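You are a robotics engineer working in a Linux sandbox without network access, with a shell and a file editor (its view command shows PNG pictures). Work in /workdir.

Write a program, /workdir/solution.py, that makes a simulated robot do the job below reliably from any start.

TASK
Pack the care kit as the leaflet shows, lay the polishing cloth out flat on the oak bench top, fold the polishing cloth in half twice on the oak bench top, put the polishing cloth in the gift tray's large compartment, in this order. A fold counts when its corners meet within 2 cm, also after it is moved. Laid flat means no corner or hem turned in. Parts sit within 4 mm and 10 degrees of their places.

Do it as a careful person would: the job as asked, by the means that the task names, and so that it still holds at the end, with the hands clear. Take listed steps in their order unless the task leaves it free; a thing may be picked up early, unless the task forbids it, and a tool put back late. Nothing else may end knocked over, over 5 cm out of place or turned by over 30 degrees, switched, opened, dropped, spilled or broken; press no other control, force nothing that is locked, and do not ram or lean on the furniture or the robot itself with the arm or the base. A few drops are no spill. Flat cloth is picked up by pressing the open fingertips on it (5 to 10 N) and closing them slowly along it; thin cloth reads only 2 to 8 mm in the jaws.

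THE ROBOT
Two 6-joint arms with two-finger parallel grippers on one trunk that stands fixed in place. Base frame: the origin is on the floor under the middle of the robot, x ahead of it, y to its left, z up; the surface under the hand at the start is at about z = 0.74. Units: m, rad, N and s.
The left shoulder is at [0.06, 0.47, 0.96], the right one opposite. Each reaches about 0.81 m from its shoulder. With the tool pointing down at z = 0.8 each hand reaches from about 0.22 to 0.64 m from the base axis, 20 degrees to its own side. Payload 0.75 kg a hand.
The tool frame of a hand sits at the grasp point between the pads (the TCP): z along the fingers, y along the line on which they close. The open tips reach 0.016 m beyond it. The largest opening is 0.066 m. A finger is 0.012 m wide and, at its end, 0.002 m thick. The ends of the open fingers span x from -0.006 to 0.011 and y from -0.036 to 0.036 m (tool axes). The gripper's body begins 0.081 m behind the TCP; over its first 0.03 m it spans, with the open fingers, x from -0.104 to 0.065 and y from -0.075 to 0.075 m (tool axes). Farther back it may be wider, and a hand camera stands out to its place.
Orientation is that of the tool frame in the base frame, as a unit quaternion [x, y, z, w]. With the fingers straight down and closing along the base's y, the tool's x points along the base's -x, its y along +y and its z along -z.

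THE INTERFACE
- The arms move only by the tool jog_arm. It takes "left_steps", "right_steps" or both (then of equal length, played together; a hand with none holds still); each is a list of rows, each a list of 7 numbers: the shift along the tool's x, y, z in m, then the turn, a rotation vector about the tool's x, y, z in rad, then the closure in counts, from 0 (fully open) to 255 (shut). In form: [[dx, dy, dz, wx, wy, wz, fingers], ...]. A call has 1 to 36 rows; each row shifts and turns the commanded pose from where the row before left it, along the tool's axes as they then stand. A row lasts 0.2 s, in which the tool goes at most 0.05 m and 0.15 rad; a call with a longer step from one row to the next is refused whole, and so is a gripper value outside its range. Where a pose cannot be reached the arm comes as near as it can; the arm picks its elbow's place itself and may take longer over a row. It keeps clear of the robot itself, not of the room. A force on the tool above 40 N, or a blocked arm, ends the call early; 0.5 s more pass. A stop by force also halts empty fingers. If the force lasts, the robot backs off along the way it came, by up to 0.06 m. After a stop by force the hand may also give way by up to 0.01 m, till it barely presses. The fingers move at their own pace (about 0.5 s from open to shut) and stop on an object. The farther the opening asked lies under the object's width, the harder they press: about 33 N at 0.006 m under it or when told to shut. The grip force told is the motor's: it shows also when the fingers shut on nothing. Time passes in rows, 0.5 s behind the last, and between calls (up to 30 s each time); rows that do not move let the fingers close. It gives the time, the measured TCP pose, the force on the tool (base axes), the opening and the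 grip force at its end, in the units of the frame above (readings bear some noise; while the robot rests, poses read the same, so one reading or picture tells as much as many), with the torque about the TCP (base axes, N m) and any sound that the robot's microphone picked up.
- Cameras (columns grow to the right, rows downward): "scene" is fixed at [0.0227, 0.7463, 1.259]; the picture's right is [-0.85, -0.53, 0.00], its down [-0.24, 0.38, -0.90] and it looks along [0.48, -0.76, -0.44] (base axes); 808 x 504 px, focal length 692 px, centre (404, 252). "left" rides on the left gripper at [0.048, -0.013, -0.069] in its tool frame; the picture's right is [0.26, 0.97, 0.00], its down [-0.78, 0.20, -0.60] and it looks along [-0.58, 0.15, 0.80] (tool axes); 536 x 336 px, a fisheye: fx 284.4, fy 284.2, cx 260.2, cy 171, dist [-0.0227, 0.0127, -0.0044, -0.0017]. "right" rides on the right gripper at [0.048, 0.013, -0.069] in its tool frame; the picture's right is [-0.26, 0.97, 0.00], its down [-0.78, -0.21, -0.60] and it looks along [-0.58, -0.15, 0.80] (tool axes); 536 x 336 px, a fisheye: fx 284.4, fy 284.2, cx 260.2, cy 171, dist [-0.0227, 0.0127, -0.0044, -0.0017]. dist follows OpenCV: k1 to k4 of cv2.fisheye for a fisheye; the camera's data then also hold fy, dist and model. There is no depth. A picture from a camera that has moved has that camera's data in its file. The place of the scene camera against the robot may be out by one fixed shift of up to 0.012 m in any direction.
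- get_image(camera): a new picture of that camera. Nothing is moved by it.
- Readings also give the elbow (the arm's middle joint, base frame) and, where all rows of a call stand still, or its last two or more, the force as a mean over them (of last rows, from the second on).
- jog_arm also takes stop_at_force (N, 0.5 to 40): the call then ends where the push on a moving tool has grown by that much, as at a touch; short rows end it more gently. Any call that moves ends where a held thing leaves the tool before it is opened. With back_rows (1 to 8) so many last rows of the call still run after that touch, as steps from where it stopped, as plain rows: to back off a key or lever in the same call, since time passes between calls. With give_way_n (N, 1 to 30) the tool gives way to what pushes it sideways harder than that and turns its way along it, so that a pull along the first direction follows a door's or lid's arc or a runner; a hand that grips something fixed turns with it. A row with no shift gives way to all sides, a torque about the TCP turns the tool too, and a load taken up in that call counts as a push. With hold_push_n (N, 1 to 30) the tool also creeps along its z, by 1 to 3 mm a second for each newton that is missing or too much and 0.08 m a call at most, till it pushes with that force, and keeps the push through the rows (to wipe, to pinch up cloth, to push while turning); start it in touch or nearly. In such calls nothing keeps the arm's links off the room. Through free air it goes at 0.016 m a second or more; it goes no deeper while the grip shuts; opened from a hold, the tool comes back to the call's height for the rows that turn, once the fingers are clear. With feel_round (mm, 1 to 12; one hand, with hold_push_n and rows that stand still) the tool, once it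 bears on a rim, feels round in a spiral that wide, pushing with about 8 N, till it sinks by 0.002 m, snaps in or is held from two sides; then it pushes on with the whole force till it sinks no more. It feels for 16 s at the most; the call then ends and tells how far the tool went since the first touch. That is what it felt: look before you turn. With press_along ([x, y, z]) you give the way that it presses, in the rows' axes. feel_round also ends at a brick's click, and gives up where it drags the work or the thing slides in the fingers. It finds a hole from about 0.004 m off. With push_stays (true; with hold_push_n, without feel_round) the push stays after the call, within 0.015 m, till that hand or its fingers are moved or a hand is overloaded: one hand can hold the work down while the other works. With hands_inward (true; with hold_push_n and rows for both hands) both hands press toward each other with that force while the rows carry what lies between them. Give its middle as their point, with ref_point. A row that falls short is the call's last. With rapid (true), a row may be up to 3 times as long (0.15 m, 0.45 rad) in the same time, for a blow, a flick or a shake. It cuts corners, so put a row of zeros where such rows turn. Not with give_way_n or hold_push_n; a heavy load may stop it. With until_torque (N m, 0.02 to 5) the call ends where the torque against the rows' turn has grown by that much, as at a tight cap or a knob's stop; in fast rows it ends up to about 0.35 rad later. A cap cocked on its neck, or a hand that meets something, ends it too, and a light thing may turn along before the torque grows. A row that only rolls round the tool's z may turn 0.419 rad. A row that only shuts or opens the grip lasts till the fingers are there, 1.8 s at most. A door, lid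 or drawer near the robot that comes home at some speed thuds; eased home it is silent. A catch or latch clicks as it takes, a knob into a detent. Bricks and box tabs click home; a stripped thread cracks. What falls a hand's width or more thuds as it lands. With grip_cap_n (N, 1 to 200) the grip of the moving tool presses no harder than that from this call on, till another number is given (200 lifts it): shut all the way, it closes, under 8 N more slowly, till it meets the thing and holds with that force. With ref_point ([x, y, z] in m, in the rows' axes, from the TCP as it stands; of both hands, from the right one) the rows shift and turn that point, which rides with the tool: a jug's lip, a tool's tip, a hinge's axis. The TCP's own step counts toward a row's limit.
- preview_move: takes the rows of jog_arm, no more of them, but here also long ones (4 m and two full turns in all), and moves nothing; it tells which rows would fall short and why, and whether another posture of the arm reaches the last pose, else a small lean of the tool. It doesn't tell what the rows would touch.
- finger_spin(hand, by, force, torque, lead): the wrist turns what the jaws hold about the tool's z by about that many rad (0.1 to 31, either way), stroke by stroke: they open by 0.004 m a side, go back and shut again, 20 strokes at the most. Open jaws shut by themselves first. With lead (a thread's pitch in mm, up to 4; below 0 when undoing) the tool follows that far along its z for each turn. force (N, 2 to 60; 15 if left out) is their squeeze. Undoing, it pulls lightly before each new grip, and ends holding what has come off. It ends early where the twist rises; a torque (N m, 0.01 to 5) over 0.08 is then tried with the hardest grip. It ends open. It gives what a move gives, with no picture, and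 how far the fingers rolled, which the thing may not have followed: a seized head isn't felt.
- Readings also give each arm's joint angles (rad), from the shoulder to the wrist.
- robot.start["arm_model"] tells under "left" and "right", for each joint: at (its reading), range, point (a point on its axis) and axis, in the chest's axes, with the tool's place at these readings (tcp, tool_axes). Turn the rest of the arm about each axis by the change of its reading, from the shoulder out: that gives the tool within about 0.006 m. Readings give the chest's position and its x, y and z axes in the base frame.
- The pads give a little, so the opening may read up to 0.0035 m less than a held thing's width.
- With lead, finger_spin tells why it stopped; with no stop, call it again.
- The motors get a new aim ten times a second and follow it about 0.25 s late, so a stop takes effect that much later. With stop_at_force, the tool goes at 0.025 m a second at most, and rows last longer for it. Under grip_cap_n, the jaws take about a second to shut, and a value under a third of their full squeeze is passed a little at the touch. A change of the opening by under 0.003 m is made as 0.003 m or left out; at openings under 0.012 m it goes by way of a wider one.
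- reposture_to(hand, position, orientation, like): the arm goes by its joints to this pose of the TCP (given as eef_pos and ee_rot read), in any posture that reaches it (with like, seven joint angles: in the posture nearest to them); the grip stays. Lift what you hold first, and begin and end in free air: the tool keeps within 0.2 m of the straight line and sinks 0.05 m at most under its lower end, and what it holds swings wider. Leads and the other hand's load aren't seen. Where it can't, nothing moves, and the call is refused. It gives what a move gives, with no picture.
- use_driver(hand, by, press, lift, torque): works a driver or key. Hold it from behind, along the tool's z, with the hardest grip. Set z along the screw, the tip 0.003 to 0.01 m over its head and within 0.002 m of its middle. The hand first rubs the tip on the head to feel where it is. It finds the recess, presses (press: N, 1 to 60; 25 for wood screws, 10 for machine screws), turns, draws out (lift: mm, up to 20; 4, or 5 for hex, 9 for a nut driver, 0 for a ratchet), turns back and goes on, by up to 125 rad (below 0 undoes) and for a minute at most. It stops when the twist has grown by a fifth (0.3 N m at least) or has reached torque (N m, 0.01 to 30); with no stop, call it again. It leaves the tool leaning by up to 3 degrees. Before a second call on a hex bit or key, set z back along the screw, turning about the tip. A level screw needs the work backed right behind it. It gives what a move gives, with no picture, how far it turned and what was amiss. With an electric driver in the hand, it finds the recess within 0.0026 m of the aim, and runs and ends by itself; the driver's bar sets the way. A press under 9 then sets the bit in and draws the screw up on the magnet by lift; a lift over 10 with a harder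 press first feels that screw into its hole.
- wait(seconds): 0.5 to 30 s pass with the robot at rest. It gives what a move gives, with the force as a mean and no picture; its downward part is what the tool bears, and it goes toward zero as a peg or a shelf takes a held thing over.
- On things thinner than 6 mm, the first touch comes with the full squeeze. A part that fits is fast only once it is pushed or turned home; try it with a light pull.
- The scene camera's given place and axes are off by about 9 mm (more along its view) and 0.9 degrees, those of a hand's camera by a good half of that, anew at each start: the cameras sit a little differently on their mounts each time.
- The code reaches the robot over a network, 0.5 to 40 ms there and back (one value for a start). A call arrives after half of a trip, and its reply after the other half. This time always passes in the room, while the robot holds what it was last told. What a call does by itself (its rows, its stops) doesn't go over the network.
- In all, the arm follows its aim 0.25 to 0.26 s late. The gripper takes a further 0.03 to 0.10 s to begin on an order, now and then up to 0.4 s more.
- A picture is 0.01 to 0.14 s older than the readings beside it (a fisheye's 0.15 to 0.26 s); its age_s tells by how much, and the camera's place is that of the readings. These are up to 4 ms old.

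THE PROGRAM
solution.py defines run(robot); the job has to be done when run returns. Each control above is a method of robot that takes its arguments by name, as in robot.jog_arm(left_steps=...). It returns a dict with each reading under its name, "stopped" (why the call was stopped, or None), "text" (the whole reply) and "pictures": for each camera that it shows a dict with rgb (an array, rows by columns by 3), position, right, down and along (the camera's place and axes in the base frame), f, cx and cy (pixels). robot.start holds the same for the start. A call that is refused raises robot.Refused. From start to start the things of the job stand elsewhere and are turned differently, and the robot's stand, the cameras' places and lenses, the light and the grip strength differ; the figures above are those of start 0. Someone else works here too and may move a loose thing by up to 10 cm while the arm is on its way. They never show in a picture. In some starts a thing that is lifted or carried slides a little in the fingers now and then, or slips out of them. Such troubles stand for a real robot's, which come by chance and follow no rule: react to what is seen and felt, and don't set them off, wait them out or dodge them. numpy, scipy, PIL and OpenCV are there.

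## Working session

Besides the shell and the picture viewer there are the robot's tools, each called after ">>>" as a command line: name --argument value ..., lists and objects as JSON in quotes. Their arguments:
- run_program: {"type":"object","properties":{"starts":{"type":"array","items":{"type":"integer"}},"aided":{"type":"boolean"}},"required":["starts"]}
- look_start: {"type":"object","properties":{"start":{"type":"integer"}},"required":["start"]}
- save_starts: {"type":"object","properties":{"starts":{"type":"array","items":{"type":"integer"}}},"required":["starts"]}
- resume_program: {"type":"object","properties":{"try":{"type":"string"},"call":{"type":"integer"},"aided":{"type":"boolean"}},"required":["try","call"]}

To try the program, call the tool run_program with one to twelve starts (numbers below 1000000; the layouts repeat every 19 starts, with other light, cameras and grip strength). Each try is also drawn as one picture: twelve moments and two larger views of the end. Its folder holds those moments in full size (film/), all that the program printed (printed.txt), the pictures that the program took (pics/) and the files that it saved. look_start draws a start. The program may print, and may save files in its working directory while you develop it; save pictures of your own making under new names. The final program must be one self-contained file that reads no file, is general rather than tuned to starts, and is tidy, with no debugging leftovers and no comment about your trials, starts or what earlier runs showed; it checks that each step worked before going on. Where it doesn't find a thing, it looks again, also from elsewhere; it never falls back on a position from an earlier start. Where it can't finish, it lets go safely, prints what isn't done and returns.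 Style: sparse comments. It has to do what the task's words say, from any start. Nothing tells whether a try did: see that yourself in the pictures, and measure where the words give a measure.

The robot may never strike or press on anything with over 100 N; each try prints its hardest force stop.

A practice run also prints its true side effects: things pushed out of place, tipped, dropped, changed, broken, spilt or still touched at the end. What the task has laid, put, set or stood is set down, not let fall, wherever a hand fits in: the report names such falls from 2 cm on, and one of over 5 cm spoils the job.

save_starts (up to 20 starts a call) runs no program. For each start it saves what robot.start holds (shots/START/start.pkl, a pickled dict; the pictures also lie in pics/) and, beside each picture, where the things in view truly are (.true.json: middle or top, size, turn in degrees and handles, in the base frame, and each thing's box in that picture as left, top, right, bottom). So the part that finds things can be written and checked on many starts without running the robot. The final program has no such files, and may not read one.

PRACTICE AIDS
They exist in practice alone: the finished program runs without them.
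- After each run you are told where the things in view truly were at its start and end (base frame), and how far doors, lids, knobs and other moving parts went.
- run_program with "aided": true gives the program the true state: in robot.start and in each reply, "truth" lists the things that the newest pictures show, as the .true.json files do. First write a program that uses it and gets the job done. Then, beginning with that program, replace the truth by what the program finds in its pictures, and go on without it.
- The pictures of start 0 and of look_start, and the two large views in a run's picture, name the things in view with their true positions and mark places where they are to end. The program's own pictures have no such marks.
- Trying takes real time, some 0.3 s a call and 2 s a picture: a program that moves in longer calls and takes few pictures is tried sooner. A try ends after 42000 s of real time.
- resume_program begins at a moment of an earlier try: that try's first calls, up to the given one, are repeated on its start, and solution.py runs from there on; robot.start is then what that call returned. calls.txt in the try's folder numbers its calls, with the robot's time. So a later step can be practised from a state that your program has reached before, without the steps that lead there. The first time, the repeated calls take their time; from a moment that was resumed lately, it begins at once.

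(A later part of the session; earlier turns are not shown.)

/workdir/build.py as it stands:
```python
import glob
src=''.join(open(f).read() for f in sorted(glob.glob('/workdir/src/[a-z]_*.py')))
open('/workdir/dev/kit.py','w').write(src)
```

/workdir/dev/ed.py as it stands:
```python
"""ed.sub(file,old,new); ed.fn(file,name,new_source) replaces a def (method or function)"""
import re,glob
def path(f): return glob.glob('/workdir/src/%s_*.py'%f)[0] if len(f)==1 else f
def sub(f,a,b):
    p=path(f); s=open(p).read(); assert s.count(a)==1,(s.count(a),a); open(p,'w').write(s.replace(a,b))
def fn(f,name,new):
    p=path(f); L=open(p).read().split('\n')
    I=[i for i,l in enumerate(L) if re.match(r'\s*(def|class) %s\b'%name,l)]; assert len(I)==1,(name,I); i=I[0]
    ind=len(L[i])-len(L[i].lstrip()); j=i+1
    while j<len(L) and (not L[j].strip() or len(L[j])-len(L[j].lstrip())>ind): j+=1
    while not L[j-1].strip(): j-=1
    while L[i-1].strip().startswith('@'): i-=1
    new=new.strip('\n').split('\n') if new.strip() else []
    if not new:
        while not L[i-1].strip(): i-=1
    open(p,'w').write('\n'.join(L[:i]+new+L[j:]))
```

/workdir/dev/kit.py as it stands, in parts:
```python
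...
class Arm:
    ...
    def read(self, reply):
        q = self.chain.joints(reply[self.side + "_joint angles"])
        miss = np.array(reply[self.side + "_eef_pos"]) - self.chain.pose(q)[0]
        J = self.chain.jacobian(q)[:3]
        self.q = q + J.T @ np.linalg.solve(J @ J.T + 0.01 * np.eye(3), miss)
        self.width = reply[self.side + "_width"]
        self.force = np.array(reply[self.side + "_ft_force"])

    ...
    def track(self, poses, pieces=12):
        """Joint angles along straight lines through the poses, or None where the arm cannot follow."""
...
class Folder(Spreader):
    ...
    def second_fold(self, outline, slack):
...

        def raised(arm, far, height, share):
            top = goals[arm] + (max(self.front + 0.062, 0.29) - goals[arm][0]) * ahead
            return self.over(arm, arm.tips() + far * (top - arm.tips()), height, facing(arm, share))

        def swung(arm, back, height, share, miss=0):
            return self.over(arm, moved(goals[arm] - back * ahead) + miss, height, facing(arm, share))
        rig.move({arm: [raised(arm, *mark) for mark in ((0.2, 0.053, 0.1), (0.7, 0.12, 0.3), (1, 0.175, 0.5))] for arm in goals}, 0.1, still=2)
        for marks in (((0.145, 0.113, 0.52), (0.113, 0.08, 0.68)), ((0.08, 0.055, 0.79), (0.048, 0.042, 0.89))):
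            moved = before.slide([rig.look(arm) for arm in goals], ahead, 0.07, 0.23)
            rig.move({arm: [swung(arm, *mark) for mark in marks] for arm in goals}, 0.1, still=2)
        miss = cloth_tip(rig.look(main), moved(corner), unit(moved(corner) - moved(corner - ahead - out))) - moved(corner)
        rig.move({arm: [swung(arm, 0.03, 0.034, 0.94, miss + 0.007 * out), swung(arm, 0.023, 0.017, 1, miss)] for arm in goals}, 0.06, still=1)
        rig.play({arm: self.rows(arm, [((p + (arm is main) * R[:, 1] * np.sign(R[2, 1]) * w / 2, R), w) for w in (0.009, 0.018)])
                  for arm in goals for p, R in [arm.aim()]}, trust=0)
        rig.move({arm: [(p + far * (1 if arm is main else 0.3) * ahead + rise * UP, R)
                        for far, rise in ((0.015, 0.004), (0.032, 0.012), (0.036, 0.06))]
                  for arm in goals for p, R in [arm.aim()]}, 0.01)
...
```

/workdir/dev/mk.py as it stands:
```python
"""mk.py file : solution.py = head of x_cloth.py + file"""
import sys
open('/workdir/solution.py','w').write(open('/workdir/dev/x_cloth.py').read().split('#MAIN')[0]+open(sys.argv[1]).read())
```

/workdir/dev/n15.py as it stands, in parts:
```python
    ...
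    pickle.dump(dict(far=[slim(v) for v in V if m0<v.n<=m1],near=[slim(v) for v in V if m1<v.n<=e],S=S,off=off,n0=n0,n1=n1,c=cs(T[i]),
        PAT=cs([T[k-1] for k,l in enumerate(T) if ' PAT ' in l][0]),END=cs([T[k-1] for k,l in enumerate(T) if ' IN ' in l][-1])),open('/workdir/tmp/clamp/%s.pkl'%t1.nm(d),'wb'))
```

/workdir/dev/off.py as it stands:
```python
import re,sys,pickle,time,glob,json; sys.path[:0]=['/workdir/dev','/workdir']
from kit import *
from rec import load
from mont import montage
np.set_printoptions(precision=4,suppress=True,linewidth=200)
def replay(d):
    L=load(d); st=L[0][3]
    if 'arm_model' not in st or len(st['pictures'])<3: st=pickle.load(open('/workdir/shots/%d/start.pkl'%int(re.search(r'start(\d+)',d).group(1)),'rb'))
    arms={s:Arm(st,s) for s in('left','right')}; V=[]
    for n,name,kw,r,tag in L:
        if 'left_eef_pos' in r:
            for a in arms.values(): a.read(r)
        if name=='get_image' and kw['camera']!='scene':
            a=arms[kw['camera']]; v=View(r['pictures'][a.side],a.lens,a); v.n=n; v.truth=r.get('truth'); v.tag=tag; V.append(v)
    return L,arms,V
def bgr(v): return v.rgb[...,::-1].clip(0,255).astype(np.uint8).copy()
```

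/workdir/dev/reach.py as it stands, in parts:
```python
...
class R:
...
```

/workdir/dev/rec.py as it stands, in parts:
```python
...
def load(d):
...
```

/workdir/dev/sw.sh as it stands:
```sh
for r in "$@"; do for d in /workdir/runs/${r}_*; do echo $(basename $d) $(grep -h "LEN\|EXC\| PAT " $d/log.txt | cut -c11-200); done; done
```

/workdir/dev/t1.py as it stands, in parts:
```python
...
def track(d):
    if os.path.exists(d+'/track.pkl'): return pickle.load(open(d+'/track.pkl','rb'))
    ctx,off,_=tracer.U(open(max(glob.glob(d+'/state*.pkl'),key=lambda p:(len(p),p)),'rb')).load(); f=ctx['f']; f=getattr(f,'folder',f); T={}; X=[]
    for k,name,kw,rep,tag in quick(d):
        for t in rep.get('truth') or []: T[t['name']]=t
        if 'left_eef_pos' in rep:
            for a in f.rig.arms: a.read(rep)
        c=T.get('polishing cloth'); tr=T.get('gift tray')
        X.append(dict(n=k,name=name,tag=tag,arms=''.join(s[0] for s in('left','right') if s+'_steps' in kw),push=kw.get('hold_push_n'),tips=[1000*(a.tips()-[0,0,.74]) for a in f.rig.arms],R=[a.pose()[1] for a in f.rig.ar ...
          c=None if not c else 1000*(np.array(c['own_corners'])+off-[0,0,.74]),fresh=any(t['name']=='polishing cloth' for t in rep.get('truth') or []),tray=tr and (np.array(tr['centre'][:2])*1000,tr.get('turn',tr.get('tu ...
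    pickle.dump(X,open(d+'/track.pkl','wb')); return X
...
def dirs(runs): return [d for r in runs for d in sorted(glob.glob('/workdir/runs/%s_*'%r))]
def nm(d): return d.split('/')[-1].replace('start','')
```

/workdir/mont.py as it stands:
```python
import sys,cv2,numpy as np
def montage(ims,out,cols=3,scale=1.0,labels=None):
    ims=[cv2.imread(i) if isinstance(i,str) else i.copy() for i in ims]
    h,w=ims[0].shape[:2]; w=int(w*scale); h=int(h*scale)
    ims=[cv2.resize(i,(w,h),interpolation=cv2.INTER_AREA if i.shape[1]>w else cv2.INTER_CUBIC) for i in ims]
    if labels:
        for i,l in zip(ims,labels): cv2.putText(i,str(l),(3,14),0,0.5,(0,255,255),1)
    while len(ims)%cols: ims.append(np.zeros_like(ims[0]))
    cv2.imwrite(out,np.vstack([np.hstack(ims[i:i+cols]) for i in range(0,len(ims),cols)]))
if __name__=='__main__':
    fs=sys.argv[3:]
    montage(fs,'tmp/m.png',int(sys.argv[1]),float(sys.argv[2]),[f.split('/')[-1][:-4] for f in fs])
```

```bash
cd /workdir/dev; grep -h "REL\|EXC\|LEN\| PAT " ../runs/190_*/log.txt | cut -c1-200; cat > stp.py <<'EOF'
"""stp.py cols scale RUN cam idx,idx : pictures tagged 'step'"""
from off import *
import glob
ims=[];lab=[]
for spec in sys.argv[3:]:
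    r,cam,idx=spec.split(':'); d=glob.glob('/workdir/runs/%s_*'%r)[0]
    P=[x['pictures'][cam]['rgb'] for n,name,kw,x,tag in load(d) if name=='get_image' and tag=='step' and cam in x['pictures']]
    for i in map(int,idx.split(',')): ims.append((255*(P[i][...,::-1]/255)**.75).astype(np.uint8)); lab.append('%s %s %d'%(r,cam[0],i))
montage(ims,'/workdir/tmp/m.png',int(sys.argv[1]),float(sys.argv[2]),lab)
EOF
python3 stp.py 4 0.8 190:right:1,3,5,6,7,8,9,11,13,15,17,19 190:left:3,5,7,9
```

```text
 213  420   REL R [-248, 25, 29] L [-242, 109, 54] c0 [592, -238, 1] c3 [1, 2, 10] c2 [-262, -6, 36] c1 [-267, -2, 33]
 216  423   REL R [-241, 29, 54] L [-239, 116, 52] c0 [583, -241, 1] c3 [0, 3, 10] c2 [-255, 1, 65] c1 [-260, 4, 61]
 219  426   REL R [-220, 37, 86] L [-218, 126, 88] c0 [550, -247, 1] c3 [0, 3, 10] c2 [-227, 9, 100] c1 [-236, 11, 97]
 222  428   REL R [-192, 35, 120] L [-190, 127, 122] c0 [512, -243, 1] c3 [0, 4, 11] c2 [-194, 7, 136] c1 [-204, 10, 134]
 225  431   REL R [-162, 31, 146] L [-162, 122, 148] c0 [478, -237, 1] c3 [0, 4, 10] c2 [-162, 2, 159] c1 [-171, 5, 161]
 228  433   REL R [-128, 23, 175] L [-129, 115, 177] c0 [437, -227, 1] c3 [0, 5, 10] c2 [-127, -8, 186] c1 [-133, -4, 190]
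 233  435   REL R [-130, 36, 144] L [-125, 127, 147] c0 [433, -227, 1] c3 [0, 5, 10] c2 [-126, 6, 154] c1 [-133, 10, 159]
 236  436   REL R [-129, 53, 113] L [-122, 143, 116] c0 [428, -228, 1] c3 [0, 6, 10] c2 [-125, 22, 123] c1 [-133, 25, 128]
 239  438   REL R [-113, 50, 96] L [-104, 142, 101] c0 [427, -228, 1] c3 [0, 6, 10] c2 [-107, 20, 107] c1 [-114, 23, 112]
 242  439   REL R [-98, 48, 80] L [-90, 140, 83] c0 [427, -228, 1] c3 [0, 6, 10] c2 [-87, 19, 88] c1 [-96, 21, 95]
 247  441   REL R [-84, 49, 68] L [-70, 140, 68] c0 [427, -228, 1] c3 [0, 6, 10] c2 [-73, 20, 76] c1 [-80, 22, 83]
 250  442   REL R [-71, 54, 55] L [-52, 144, 55] c0 [427, -228, 1] c3 [0, 6, 10] c2 [-59, 25, 62] c1 [-64, 27, 69]
 253  444   REL R [-55, 49, 49] L [-37, 139, 50] c0 [427, -228, 1] c3 [0, 6, 10] c2 [-42, 20, 55] c1 [-46, 22, 63]
 256  445   REL R [-41, 45, 43] L [-20, 135, 45] c0 [427, -228, 1] c3 [0, 6, 10] c2 [-27, 16, 48] c1 [-31, 18, 57]
 260  446   REL R [-33, 38, 38] L [-10, 127, 40] c0 [427, -228, 1] c3 [0, 6, 10] c2 [-20, 9, 44] c1 [-22, 11, 52]
 263  447   REL R [-26, 32, 35] L [-5, 122, 37] c0 [429, -229, 1] c3 [0, 7, 10] c2 [-14, 3, 41] c1 [-14, 5, 48]
 267  449   REL R [-22, 33, 26] L [-3, 123, 23] c0 [429, -228, 1] c3 [0, 7, 10] c2 [-9, 4, 32] c1 [-9, 7, 38]
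 271  450   REL R [-20, 33, 17] L [1, 124, 19] c0 [430, -227, 1] c3 [0, 7, 10] c2 [-5, 5, 21] c1 [-6, 7, 29]
 276  453   REL R [-19, 31, 25] L [10, 127, 19] c0 [431, -226, 1] c3 [1, 8, 10] c2 [-8, 11, 32] c1 [-10, 13, 37]
 279  454   REL R [-12, 31, 26] L [10, 127, 21] c0 [431, -227, 1] c3 [1, 8, 10] c2 [-5, 10, 25] c1 [-7, 10, 30]
 282  456   REL R [-4, 31, 30] L [10, 125, 25] c0 [431, -227, 1] c3 [2, 7, 4] c2 [-2, 5, 7] c1 [-5, 4, 9]
 285  457   REL R [6, 32, 34] L [10, 125, 26] c0 [431, -227, 1] c3 [2, 7, 4] c2 [-2, 5, 7] c1 [-5, 4, 9]
 288  461   REL R [7, 31, 55] L [13, 122, 59] c0 [431, -227, 1] c3 [2, 7, 4] c2 [-2, 5, 7] c1 [-5, 4, 9]
 291  464   REL R [7, 31, 80] L [13, 124, 80] c0 [431, -227, 1] c3 [2, 7, 4] c2 [-2, 5, 7] c1 [-5, 4, 9]
 298  477  LEN 137 138
 303  486  PAT [[2, 6, 3], [-2, 4, 6], [-5, 3, 7]] 8 9
```

View /workdir/tmp/m.png

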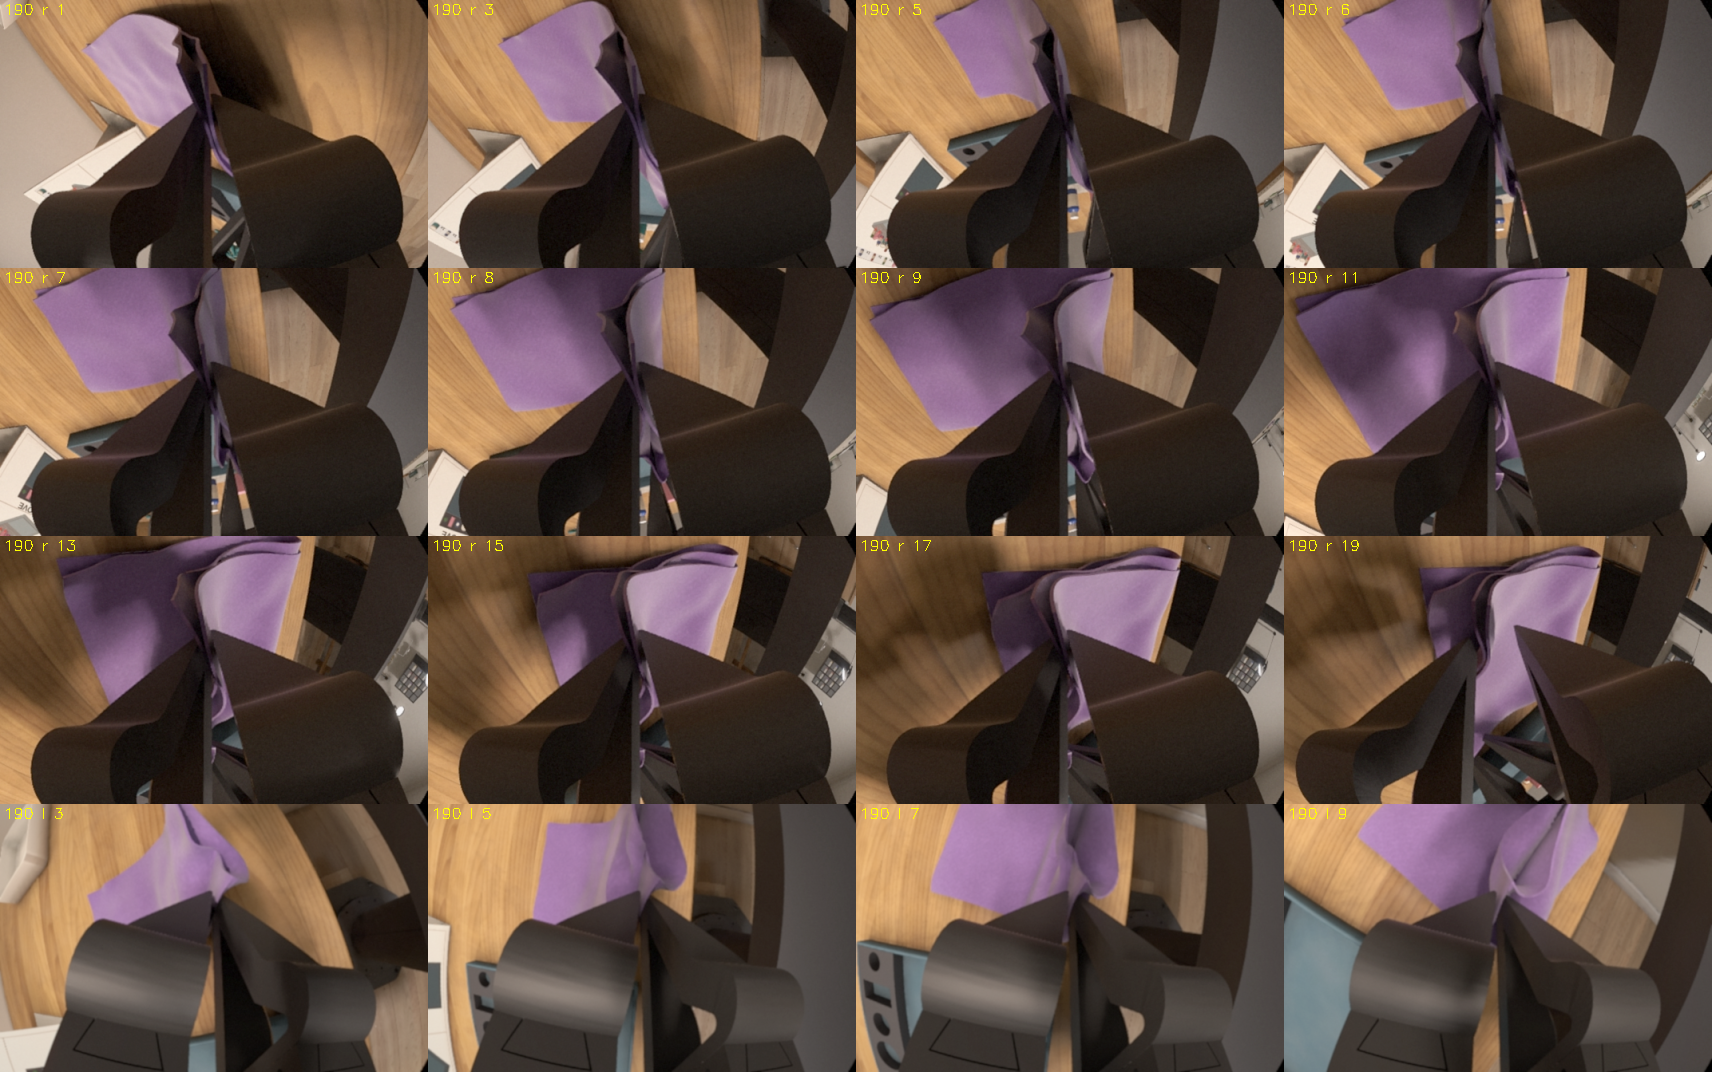

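```bash
cd /workdir/dev; ls ../tmp/clamp | wc -l; cat > n19.py <<'EOF'
"""hands rel. true c0 at each look of F2"""
from n6 import *
import t1,os
I=lambda v:str(np.round(v).astype(int).tolist()).replace(' ','')
rows=[]
for d in t1.dirs(sys.argv[1:]):
    p='/workdir/tmp/clamp/%s.pkl'%t1.nm(d)
    if not os.path.exists(p): continue
    D=pickle.load(open(p,'rb')); P=D['PAT']; row=[]; c00=None
    for s in D['S']:
        if s['n']>D['n1'] and s['name']=='get_image' and s['pics']==['right']:
            t=[t for t in s['truth'] if 'cloth' in t['name']]
            if not t: continue
            c=(np.array(t[0]['own_corners'])+D['off'])*1000; R=s['tips']['right']*1000-c[0]; L=s['tips']['left']*1000-c[0]
            if c00 is None: c00=c[0]
            row.append('R%s d%s c%s |'%(I(R[:2]),I((L-R)[:2]),I((c[0]-c00)[:2])))
    rows.append(((P[1]+P[2]-2*P[0])[0]/2,(P[1]+P[2]-2*P[0])[1]/2,t1.nm(d),*row))
for r in sorted(rows): print(*r)
EOF
python3 n19.py 187; python3 n19.py 174 172
```

```text
56
-8.0 -3.5 187_219
-6.5 0.0 187_216
-6.0 1.0 187_217
-5.5 -0.5 187_211
-5.0 0.0 187_223
-4.0 1.0 187_212
-3.0 4.0 187_221
-2.0 1.0 187_218
0.0 2.5 187_220
22.5 12.0 187_222
-4.5 -6.0 172_204
-4.0 -5.5 172_201
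-1.5 -3.5 172_209
-1.5 -1.0 174_1004
-1.0 -3.5 174_1010
-0.5 0.0 174_148
0.0 -3.0 174_143
0.5 1.5 172_206
1.0 3.5 174_150
2.5 2.5 174_142
3.0 -1.5 172_200
3.5 1.0 174_146
3.5 2.5 172_215
4.0 -2.0 172_210
4.0 -1.5 174_149
4.5 0.5 172_202
7.0 -0.5 174_145
7.5 -0.5 174_147
7.5 0.5 172_208
8.5 -2.5 172_203
8.5 6.0 174_144
10.0 7.0 172_207
13.5 14.5 172_205
24.5 7.0 174_151
```

```bash
cd /workdir/dev; python3 - <<'EOF'
from n6 import *
D=pickle.load(open('/workdir/tmp/clamp/187_222.pkl','rb'))
print(D['n1'])
for s in D['S'][-16:]: print(s['n'],s['name'],s['pics'],type(s['truth']),len(s['truth'] or []))
print([(v.n,) for v in D['near']]); print(vars(D['near'][-1]).keys())
EOF
cat off.py | head -60; cat t1.py | head -30
```

```text
210
201 jog_arm [] <class 'list'> 11
202 jog_arm [] <class 'list'> 11
203 jog_arm [] <class 'list'> 10
204 jog_arm [] <class 'list'> 10
205 jog_arm [] <class 'list'> 10
206 jog_arm [] <class 'list'> 11
208 jog_arm [] <class 'list'> 10
209 jog_arm [] <class 'list'> 11
210 jog_arm [] <class 'list'> 10
211 jog_arm [] <class 'list'> 10
214 jog_arm [] <class 'list'> 10
217 jog_arm [] <class 'list'> 12
219 jog_arm [] <class 'list'> 12
221 jog_arm [] <class 'list'> 12
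222 jog_arm [] <class 'list'> 12
223 jog_arm [] <class 'list'> 12
[(200,), (207,), (212,), (213,), (215,), (216,), (218,), (220,)]
dict_keys(['lens', 'arm', 'rgb', 'q', 'width', 'c', 'R', 'clear', 'n', 'truth', 'tag'])
import re,sys,pickle,time,glob,json; sys.path[:0]=['/workdir/dev','/workdir']
from kit import *
from rec import load
from mont import montage
np.set_printoptions(precision=4,suppress=True,linewidth=200)
def replay(d):
    L=load(d); st=L[0][3]
    if 'arm_model' not in st or len(st['pictures'])<3: st=pickle.load(open('/workdir/shots/%d/start.pkl'%int(re.search(r'start(\d+)',d).group(1)),'rb'))
    arms={s:Arm(st,s) for s in('left','right')}; V=[]
    for n,name,kw,r,tag in L:
        if 'left_eef_pos' in r:
            for a in arms.values(): a.read(r)
        if name=='get_image' and kw['camera']!='scene':
            a=arms[kw['camera']]; v=View(r['pictures'][a.side],a.lens,a); v.n=n; v.truth=r.get('truth'); v.tag=tag; V.append(v)
    return L,arms,V
def bgr(v): return v.rgb[...,::-1].clip(0,255).astype(np.uint8).copy()
"""t1.py RUNS: caches per call (n,name,tag,tips L,R,widths,corners,tray) into runs/*/track.pkl"""
from off import *
import tracer,os
def quick(d):
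    out=[]
    for p in [d+'/log.pkl']+sorted(glob.glob(d+'/log_*.pkl')):
      with open(p,'rb') as f:
        while True:
            try: x=pickle.load(f)
            except Exception: break
            x[3].pop('pictures'); out.append(x)
    return out
def track(d):
    if os.path.exists(d+'/track.pkl'): return pickle.load(open(d+'/track.pkl','rb'))
    ctx,off,_=tracer.U(open(max(glob.glob(d+'/state*.pkl'),key=lambda p:(len(p),p)),'rb')).load(); f=ctx['f']; f=getattr(f,'folder',f); T={}; X=[]
    for k,name,kw,rep,tag in quick(d):
        for t in rep.get('truth') or []: T[t['name']]=t
        if 'left_eef_pos' in rep:
            for a in f.rig.arms: a.read(rep)
        c=T.get('polishing cloth'); tr=T.get('gift tray')
        X.append(dict(n=k,name=name,tag=tag,arms=''.join(s[0] for s in('left','right') if s+'_steps' in kw),push=kw.get('hold_push_n'),tips=[1000*(a.tips()-[0,0,.74]) for a in f.rig.arms],R=[a.pose()[1] for a in f.rig.arms],w=[1000*a.width for a in f.rig.arms],F=[a.force for a in f.rig.arms],
          c=None if not c else 1000*(np.array(c['own_corners'])+off-[0,0,.74]),fresh=any(t['name']=='polishing cloth' for t in rep.get('truth') or []),tray=tr and (np.array(tr['centre'][:2])*1000,tr.get('turn',tr.get('turn_deg'))),stopped=rep.get('stopped'),cloth=c))
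    pickle.dump(X,open(d+'/track.pkl','wb')); return X
f=lambda v:str(np.round(v).astype(int).tolist()).replace(' ','')
def dirs(runs): return [d for r in runs for d in sorted(glob.glob('/workdir/runs/%s_*'%r))]
def nm(d): return d.split('/')[-1].replace('start','')
```

```bash
cd /workdir/dev; cat > n19.py <<'EOF'
"""hands rel. true c0 at each look of F2"""
from n6 import *
import t1,os
I=lambda v:str(np.round(v).astype(int).tolist()).replace(' ','')
rows=[]
for d in t1.dirs(sys.argv[1:]):
    p='/workdir/tmp/clamp/%s.pkl'%t1.nm(d)
    if not os.path.exists(p): continue
    D=pickle.load(open(p,'rb')); P=D['PAT']; row=[]; c00=None
    for s in [s for s in D['S'] if s['n']>D['n1']][:4]:
        v=[v for v in D['near'] if v.n>s['n']][0]
        t=[t for t in v.truth if 'cloth' in t['name']]
        if not t: continue
        c=(np.array(t[0]['own_corners'])+D['off'])*1000; R=s['tips']['right']*1000-c[0]; L=s['tips']['left']*1000-c[0]
        if c00 is None: c00=c[0]; row.append(I((c[0]-D['c'][0])[:2]))
        row.append('R%s d%s c%s |'%(I(R[:2]),I((L-R)[:2]),I((c[0]-c00)[:2])))
    rows.append(((P[1]+P[2]-2*P[0])[0]/2,(P[1]+P[2]-2*P[0])[1]/2,t1.nm(d),*row))
for r in sorted(rows): print(*r)
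EOF
python3 n19.py 187 | sed 's/c\[0,0\] |/|/'; python3 n19.py 174 172 | sed 's/c\[0,0\] |/|/'
```

```text
Traceback (most recent call last):
  File "/workdir/dev/n19.py", line 12, in <module>
    t=[t for t in v.truth if 'cloth' in t['name']]
                  ^^^^^^^
TypeError: 'NoneType' object is not iterable
Traceback (most recent call last):
  File "/workdir/dev/n19.py", line 12, in <module>
    t=[t for t in v.truth if 'cloth' in t['name']]
                  ^^^^^^^
TypeError: 'NoneType' object is not iterable
```

```bash
cd /workdir/dev; python3 - <<'EOF'
s=open('n19.py').read()
a=s.index("        v=[v for"); b=s.index("; R=s[")
s=s[:a]+"        c=[x for x in X if x['n']>s['n'] and x['name']=='get_image'][0]['c']"+s[b:]
s=s.replace("row=[]; c00=None","row=[]; c00=None; X=t1.track(d)")
open('n19.py','w').write(s)
EOF
python3 n19.py 187 | sed 's/c\[0,0\] |/|/'; python3 n19.py 174 172 | sed 's/c\[0,0\] |/|/'
```

```text
-8.0 -3.5 187_219 [-175,-3] R[-119,33] d[3,88] | R[-101,52] d[16,87] c[-5,-1] | R[-41,42] d[21,86] c[-5,0] | R[-22,33] d[19,87] c[1,2] |
-6.5 0.0 187_216 [-167,19] R[-126,19] d[1,90] | R[-91,48] d[5,90] c[-17,0] | R[-36,54] d[20,87] c[-17,0] | R[-18,39] d[21,87] c[-13,0] |
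-6.0 1.0 187_217 [-172,13] R[-117,14] d[1,90] | R[-95,47] d[7,90] c[-12,-2] | R[-38,44] d[20,91] c[-12,-2] | R[-18,34] d[20,91] c[-9,-1] |
-5.5 -0.5 187_211 [-182,1] R[-122,20] d[1,89] | R[-103,37] d[5,89] c[-6,-1] | R[-45,37] d[11,89] c[-6,-1] | R[-23,33] d[11,89] c[-5,0] |
-5.0 0.0 187_223 [-193,-8] R[-125,32] d[1,91] | R[-96,43] d[8,91] c[-6,0] | R[-39,40] d[16,91] c[-6,0] | R[-17,35] d[15,91] c[-4,0] |
-4.0 1.0 187_212 [-183,2] R[-123,23] d[1,87] | R[-109,41] d[5,87] c[-5,-2] | R[-46,38] d[7,88] c[-5,-2] | R[-23,33] d[9,88] c[-5,-2] |
-3.0 4.0 187_221 [-169,8] R[-120,18] d[2,93] | R[-97,46] d[7,91] c[-8,-2] | R[-36,41] d[15,91] c[-8,-2] | R[-15,37] d[14,91] c[-7,-1] |
-2.0 1.0 187_218 [-184,11] R[-128,23] d[1,91] | R[-105,46] d[5,90] c[-10,-1] | R[-47,47] d[17,88] c[-10,-1] | R[-24,37] d[16,89] c[-8,0] |
0.0 2.5 187_220 [-178,7] R[-122,22] d[1,88] | R[-96,50] d[7,89] c[-15,0] | R[-41,47] d[20,87] c[-15,0] | R[-20,37] d[21,88] c[-13,0] |
22.5 12.0 187_222 [-168,10] R[-128,21] d[3,92] | R[-96,50] d[12,90] c[-12,-1] | R[-40,50] d[24,88] c[-12,-1] | R[-14,36] d[23,88] c[-13,-1] |
-4.5 -6.0 172_204 [-199,14] R[-115,21] d[1,90] | R[-71,39] d[3,89] c[-9,-1] | R[-28,43] d[14,88] c[-9,-1] | R[-14,35] d[14,87] c[-9,-1] |
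-4.0 -5.5 172_201 [-176,11] R[-129,21] d[0,84] | R[-73,43] d[7,83] c[-11,-1] | R[-31,38] d[19,81] c[-11,-1] | R[-17,35] d[18,81] c[-11,0] |
-1.5 -3.5 172_209 [-174,10] R[-114,23] d[0,90] | R[-68,43] d[6,91] c[-10,-1] | R[-23,42] d[16,87] c[-10,-1] | R[-12,39] d[16,86] c[-10,-1] |
-1.5 -1.0 174_1004 [-167,8] R[-123,21] d[3,89] | R[-67,44] d[8,89] c[-11,-1] | R[-24,43] d[20,87] c[-11,-1] | R[-12,36] d[20,87] c[-11,0] |
-1.0 -3.5 174_1010 [-183,2] R[-122,25] d[2,88] | R[-77,42] d[7,89] c[-8,-1] | R[-32,35] d[18,89] c[-8,-1] | R[-18,34] d[14,86] c[-8,-1] |
-0.5 0.0 174_148 [-170,9] R[-122,23] d[1,92] | R[-69,41] d[5,92] c[-11,0] | R[-26,39] d[19,89] c[-11,0] | R[-15,36] d[19,89] c[-11,0] |
0.0 -3.0 174_143 [-176,4] R[-121,20] d[0,87] | R[-75,36] d[9,86] c[-8,-1] | R[-31,32] d[18,85] c[-8,-1] | R[-18,34] d[19,84] c[-8,-1] |
0.5 1.5 172_206 [-166,18] R[-124,22] d[1,90] | R[-66,44] d[4,91] c[-12,-1] | R[-24,45] d[22,88] c[-12,-1] | R[-13,37] d[21,88] c[-11,-1] |
1.0 3.5 174_150 [-171,12] R[-116,12] d[1,94] | R[-65,42] d[10,93] c[-13,-1] | R[-22,40] d[23,89] c[-13,-1] | R[-8,36] d[26,87] c[-14,0] |
2.5 2.5 174_142 [-175,13] R[-132,17] d[0,89] | R[-84,39] d[0,90] c[-8,-1] | R[-41,40] d[9,88] c[-7,-1] | R[-28,34] d[9,87] c[-7,0] |
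3.0 -1.5 172_200 [-178,6] R[-124,19] d[2,91] | R[-68,40] d[6,91] c[-12,-2] | R[-30,34] d[21,88] c[-12,-2] | R[-13,34] d[18,89] c[-12,-1] |
3.5 1.0 174_146 [-169,3] R[-129,22] d[2,91] | R[-71,40] d[6,91] c[-11,-1] | R[-29,37] d[19,89] c[-11,-1] | R[-16,31] d[20,89] c[-11,3] |
3.5 2.5 172_215 [-184,21] R[-128,15] d[3,93] | R[-74,33] d[1,92] c[-7,-1] | R[-29,34] d[10,93] c[-7,-1] | R[-18,31] d[8,92] c[-7,2] |
4.0 -2.0 172_210 [-181,6] R[-120,21] d[0,90] | R[-76,41] d[10,89] c[-8,-1] | R[-31,37] d[16,89] c[-8,-1] | R[-15,36] d[17,89] c[-10,0] |
4.0 -1.5 174_149 [-168,-7] R[-123,32] d[1,89] | R[-73,42] d[10,89] c[-5,0] | R[-28,34] d[17,88] c[-5,0] | R[-15,34] d[15,88] c[-5,1] |
4.5 0.5 172_202 [-169,14] R[-117,18] d[1,90] | R[-61,45] d[7,90] c[-12,-1] | R[-21,41] d[19,88] c[-12,-1] | R[-8,38] d[18,87] c[-13,1] |
7.0 -0.5 174_145 [-169,-10] R[-125,41] d[-1,88] | R[-74,41] d[11,88] c[-7,0] | R[-29,34] d[17,88] c[-7,0] | R[-13,39] d[15,88] c[-8,0] |
7.5 -0.5 174_147 [-191,-15] R[-128,37] d[3,92] | R[-70,41] d[12,90] c[-11,1] | R[-30,38] d[21,89] c[-11,1] | R[-13,37] d[22,88] c[-11,1] |
7.5 0.5 172_208 [-171,0] R[-123,30] d[-1,91] | R[-76,44] d[8,91] c[-4,-1] | R[-29,38] d[12,90] c[-4,0] | R[-17,38] d[12,90] c[-6,0] |
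8.5 -2.5 172_203 [-169,2] R[-128,25] d[0,86] | R[-67,40] d[7,87] c[-11,-1] | R[-28,34] d[20,86] c[-11,-1] | R[-17,29] d[19,86] c[-10,3] |
8.5 6.0 174_144 [-178,15] R[-125,16] d[2,90] | R[-72,41] d[7,89] c[-12,0] | R[-31,38] d[20,86] c[-12,0] | R[-18,37] d[21,86] c[-12,0] |
10.0 7.0 172_207 [-170,11] R[-115,18] d[0,93] | R[-69,42] d[11,91] c[-8,-2] | R[-24,37] d[19,89] c[-8,-2] | R[-10,33] d[18,89] c[-8,-1] |
13.5 14.5 172_205 [-169,12] R[-125,22] d[1,91] | R[-62,45] d[4,91] c[-15,-1] | R[-21,43] d[21,88] c[-15,-1] | R[-8,38] d[20,89] c[-17,-1] |
24.5 7.0 174_151 [-172,0] R[-125,34] d[-1,89] | R[-74,47] d[10,87] c[-6,0] | R[-28,45] d[13,87] c[-6,0] | R[-14,41] d[15,86] c[-7,-1] |
```

```bash
cd /workdir/dev; python3 - <<'EOF'
from ed import *
sub('m','''        for marks in (((0.145, 0.113, 0.52), (0.113, 0.08, 0.68)), ((0.08, 0.055, 0.79), (0.048, 0.042, 0.89))):
''','''        for marks in ([(0.135, 0.13, 0.5)], [(0.155, 0.1, 0.52), (0.113, 0.076, 0.68)], [(0.08, 0.055, 0.79), (0.048, 0.042, 0.89)]):
''')
EOF
python3 ../build.py
cat > ../tmp/v <<'EOF'
[('187',),('174',),('174',),('172',)
]
EOF
echo 0 > ../tmp/n; python3 mk.py x_sw.py; grep -h "take_end@" ../runs/172_start205/log.txt ../runs/172_start207/log.txt| cut -c1-40
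```

```text
 223  427    take_end@210   w2.4/2.7 [[6
 225  427    take_end@212   w2.1/2.4 [[5
```

>>> resume_program --try "187_start222" --call 210 --aided true

```text
start 222: the program ran to its end; ended at 469 s after 28 calls; force stops 0; side effects: care basket was pushed out of place; picture: runs/191_start222/film.png
truly, at the start (base frame, m): silver dip jar middle [0.489, 0.235, 0.772], turned 81.0 degrees; gem wash bottle middle [0.398, 0.267, 0.786], turned -148.0 degrees; rouge stick middle [0.336, 0.341, 0.75], turned 180.0 degrees; polish stick middle [0.285, 0.35, 0.75], turned 6.0 degrees; buffing block middle [0.326, 0.265, 0.771], turned -90.0 degrees; polishing cloth middle [0.705, -0.418, 0.759], its own corners [[0.786, -0.319, 0.781], [0.607, -0.347, 0.745], [0.616, -0.507, 0.745], [0.795, -0.469, 0.747]], 40% lying open; oak bench top top [0.645, 0.085, 0.74], turned -90.0 degrees; gift tray's large compartment top [0.396, 0.085, 0.745], turned -90.0 degrees; care goods board middle [0.44, 0.265, 0.744], turned -90.0 degrees; gift tray middle [0.43, 0.085, 0.753], turned -90.0 degrees
truly, at the end (base frame, m): silver dip jar middle [0.489, 0.235, 0.772], turned 81.0 degrees; gem wash bottle middle [0.398, 0.267, 0.786], turned -148.0 degrees; rouge stick middle [0.336, 0.341, 0.75], turned 180.0 degrees; polish stick middle [0.285, 0.35, 0.75], turned 6.0 degrees; buffing block middle [0.326, 0.265, 0.771], turned -90.0 degrees; polishing cloth middle [0.394, -0.133, 0.746], its own corners [[0.413, -0.225, 0.741], [0.438, -0.213, 0.744], [0.441, -0.215, 0.741], [0.415, -0.22, 0.745]], 27% lying open; oak bench top top [0.645, 0.085, 0.74], turned -90.0 degrees; gift tray's large compartment top [0.396, 0.085, 0.745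], turned -90.0 degrees; gift tray middle [0.43, 0.085, 0.753], turned -90.0 degrees; care goods board middle [0.44, 0.265, 0.744], turned -90.0 degrees; small basket middle [0.722, -0.477, 0.77], turned -90.0 degrees
```

>>> resume_program --try "174_start151" --call 393 --aided true

```text
start 151: the program ran to its end; ended at 768 s after 28 calls; force stops 0; side effects: care basket was pushed out of place; picture: runs/192_start151/film.png
truly, at the start (base frame, m): silver dip jar middle [0.404, 0.25, 0.772], turned -83.0 degrees; gem wash bottle middle [0.462, 0.25, 0.786], turned 39.0 degrees; rouge stick middle [0.344, 0.35, 0.75], turned -1.0 degrees; polish stick middle [0.411, 0.314, 0.772], turned 106.0 degrees; buffing block middle [0.3, 0.213, 0.764], turned 91.0 degrees; polishing cloth middle [0.632, -0.434, 0.759], its own corners [[0.709, -0.332, 0.781], [0.531, -0.367, 0.745], [0.547, -0.526, 0.745], [0.723, -0.481, 0.747]], 41% lying open; oak bench top top [0.645, 0.085, 0.74], turned -90.0 degrees; gift tray's large compartment top [0.396, 0.085, 0.745], turned -90.0 degrees; gift tray middle [0.43, 0.085, 0.753], turned -90.0 degrees; care goods board middle [0.44, 0.265, 0.744], turned -90.0 degrees; small basket middle [0.628, -0.433, 0.77], turned -85.0 degrees
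truly, at the end (base frame, m): silver dip jar middle [0.518, 0.128, 0.769], turned -117.0 degrees; gem wash bottle middle [0.519, 0.08, 0.783], turned -25.0 degrees; rouge stick middle [0.518, 0.176, 0.777], turned 138.0 degrees; polish stick middle [0.519, -0.004, 0.777], turned 132.0 degrees; buffing block middle [0.52, 0.035, 0.768], turned 89.0 degrees; polishing cloth middle [0.382, -0.149, 0.746], its own corners [[0.42, -0.233, 0.741], [0.426, -0.231, 0.747], [0.44, -0.227, 0.741], [0.419, -0.227, 0.743]], 26% lying open; oak bench top top [0.645, 0.085, 0.74], turned -90.0 degrees; gift tray's large compartment top [0.395, 0.085, 0.745], turned -90.0 degrees; gift tray middle [0.43, 0.085, 0.753], turned -90.0 degrees; care goods board middle [0.44, 0.265, 0.744], turned -90.0 degrees; small basket middle [0.718, -0.481, 0.77], turned -91.0 degrees
```

```bash
cd /workdir/dev; sh sw.sh 191 192; grep -h " release " ../runs/19[12]_*/log.txt
```

```text
191_start222 LEN 146 127 PAT [[28, 10, 0], [25, 12, 3], [2, 5, 4]] 30 30
192_start151 LEN 145 138 PAT [[20, 6, 0], [-1, 6, 2], [6, 2, 6]] 21 21
 223  435   release [440, -103, 21] [403, -185, 17] [[413,-227,1],[416,-212,29],[417,-214,22],[414,-220,10]] 0.24
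 406  734   release [430, -106, 21] [408, -191, 17] [[421,-232,1],[414,-229,30],[423,-229,26],[420,-226,3]] 0.24
```

```bash
cd /workdir/dev; cat > pv2.py <<'EOF'
"""pv2.py cols scale RUN:first:count ... : pictures of a resumed run"""
from off import *
import glob
ims=[];lab=[]
for spec in sys.argv[3:]:
    r,idx=spec.split(':'); d=glob.glob('/workdir/runs/%s_*'%r)[0]
    P=[p['rgb'] for n,name,kw,x,tag in load(d) if name=='get_image' for p in x['pictures'].values()]
    for i in map(int,idx.split(',')): ims.append((255*(P[i][...,::-1]/255)**.75).astype(np.uint8)); lab.append('%s %d'%(r,i))
montage(ims,'/workdir/tmp/m.png',int(sys.argv[1]),float(sys.argv[2]),lab)
EOF
python3 pv2.py 4 0.8 191:1,3,5,6,7,2,4,10 192:1,3,5,6,7,2,4,10
```

```text
(no output)
```

View /workdir/tmp/m.png

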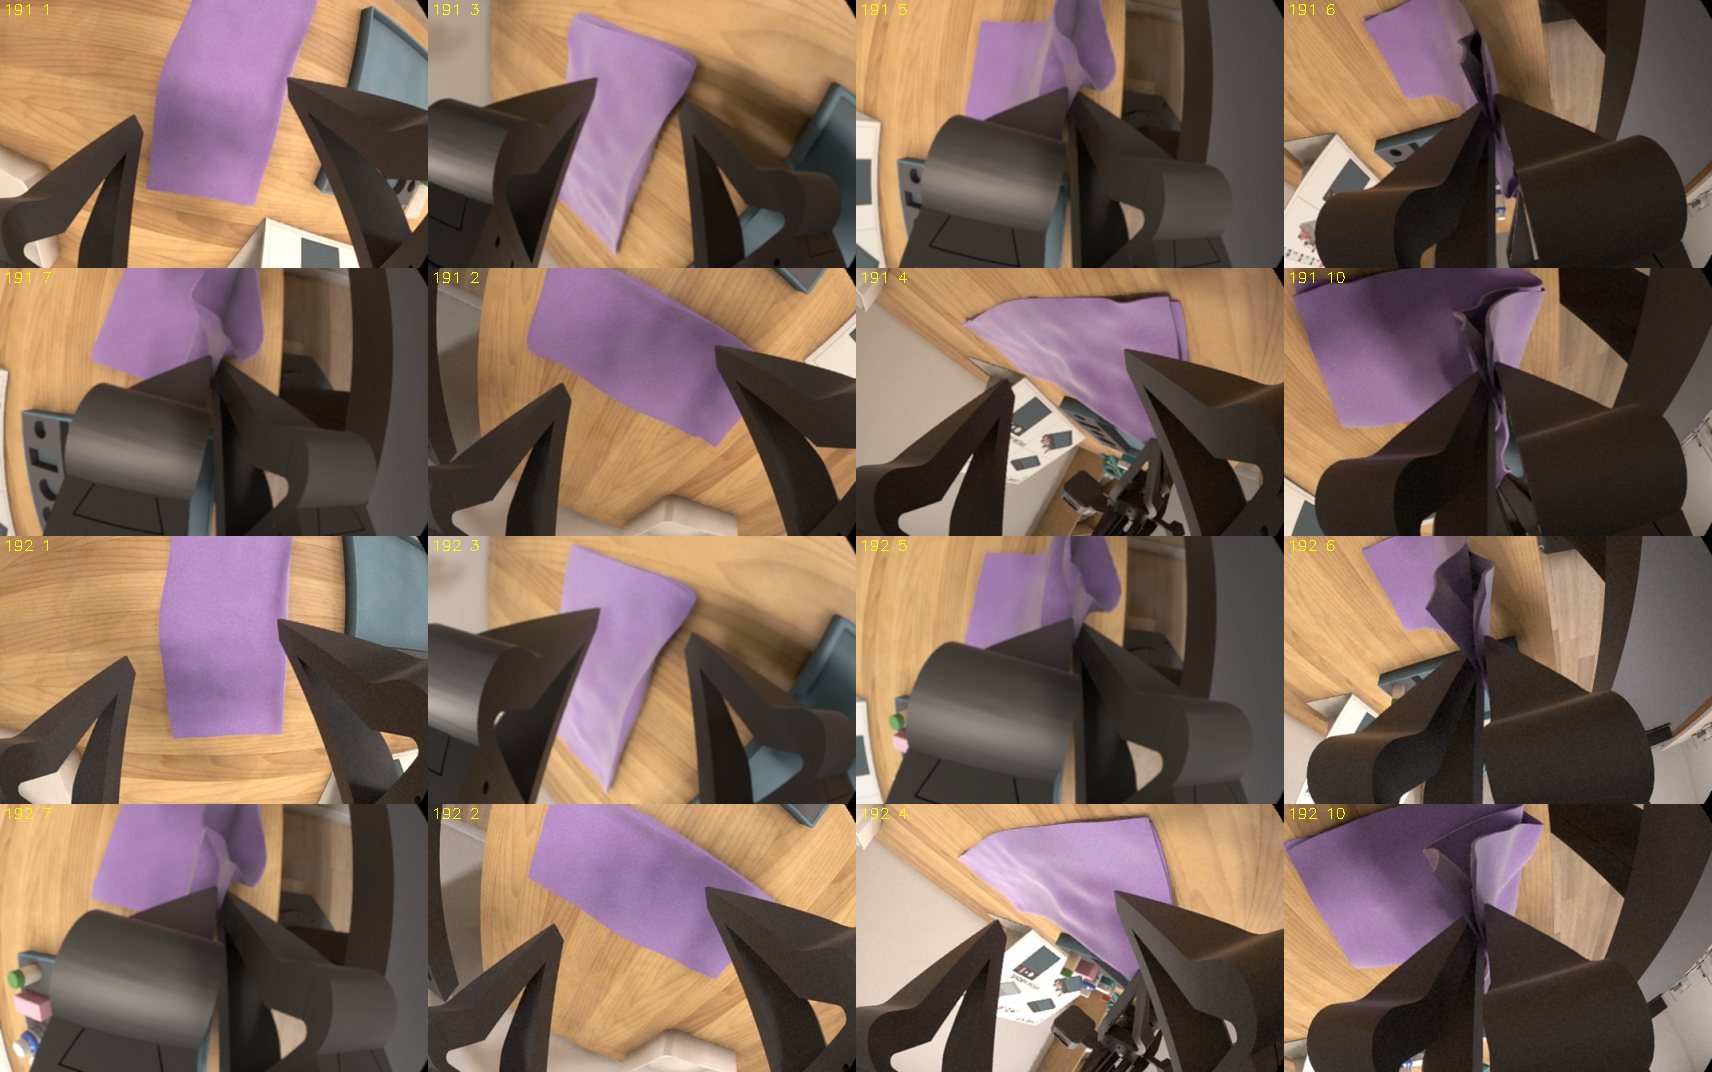

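```bash
cd /workdir/dev; python3 pv2.py 4 0.8 191:8,9,11,12,13,14,15 192:11,12,13,14,15
```

```text
(no output)
```

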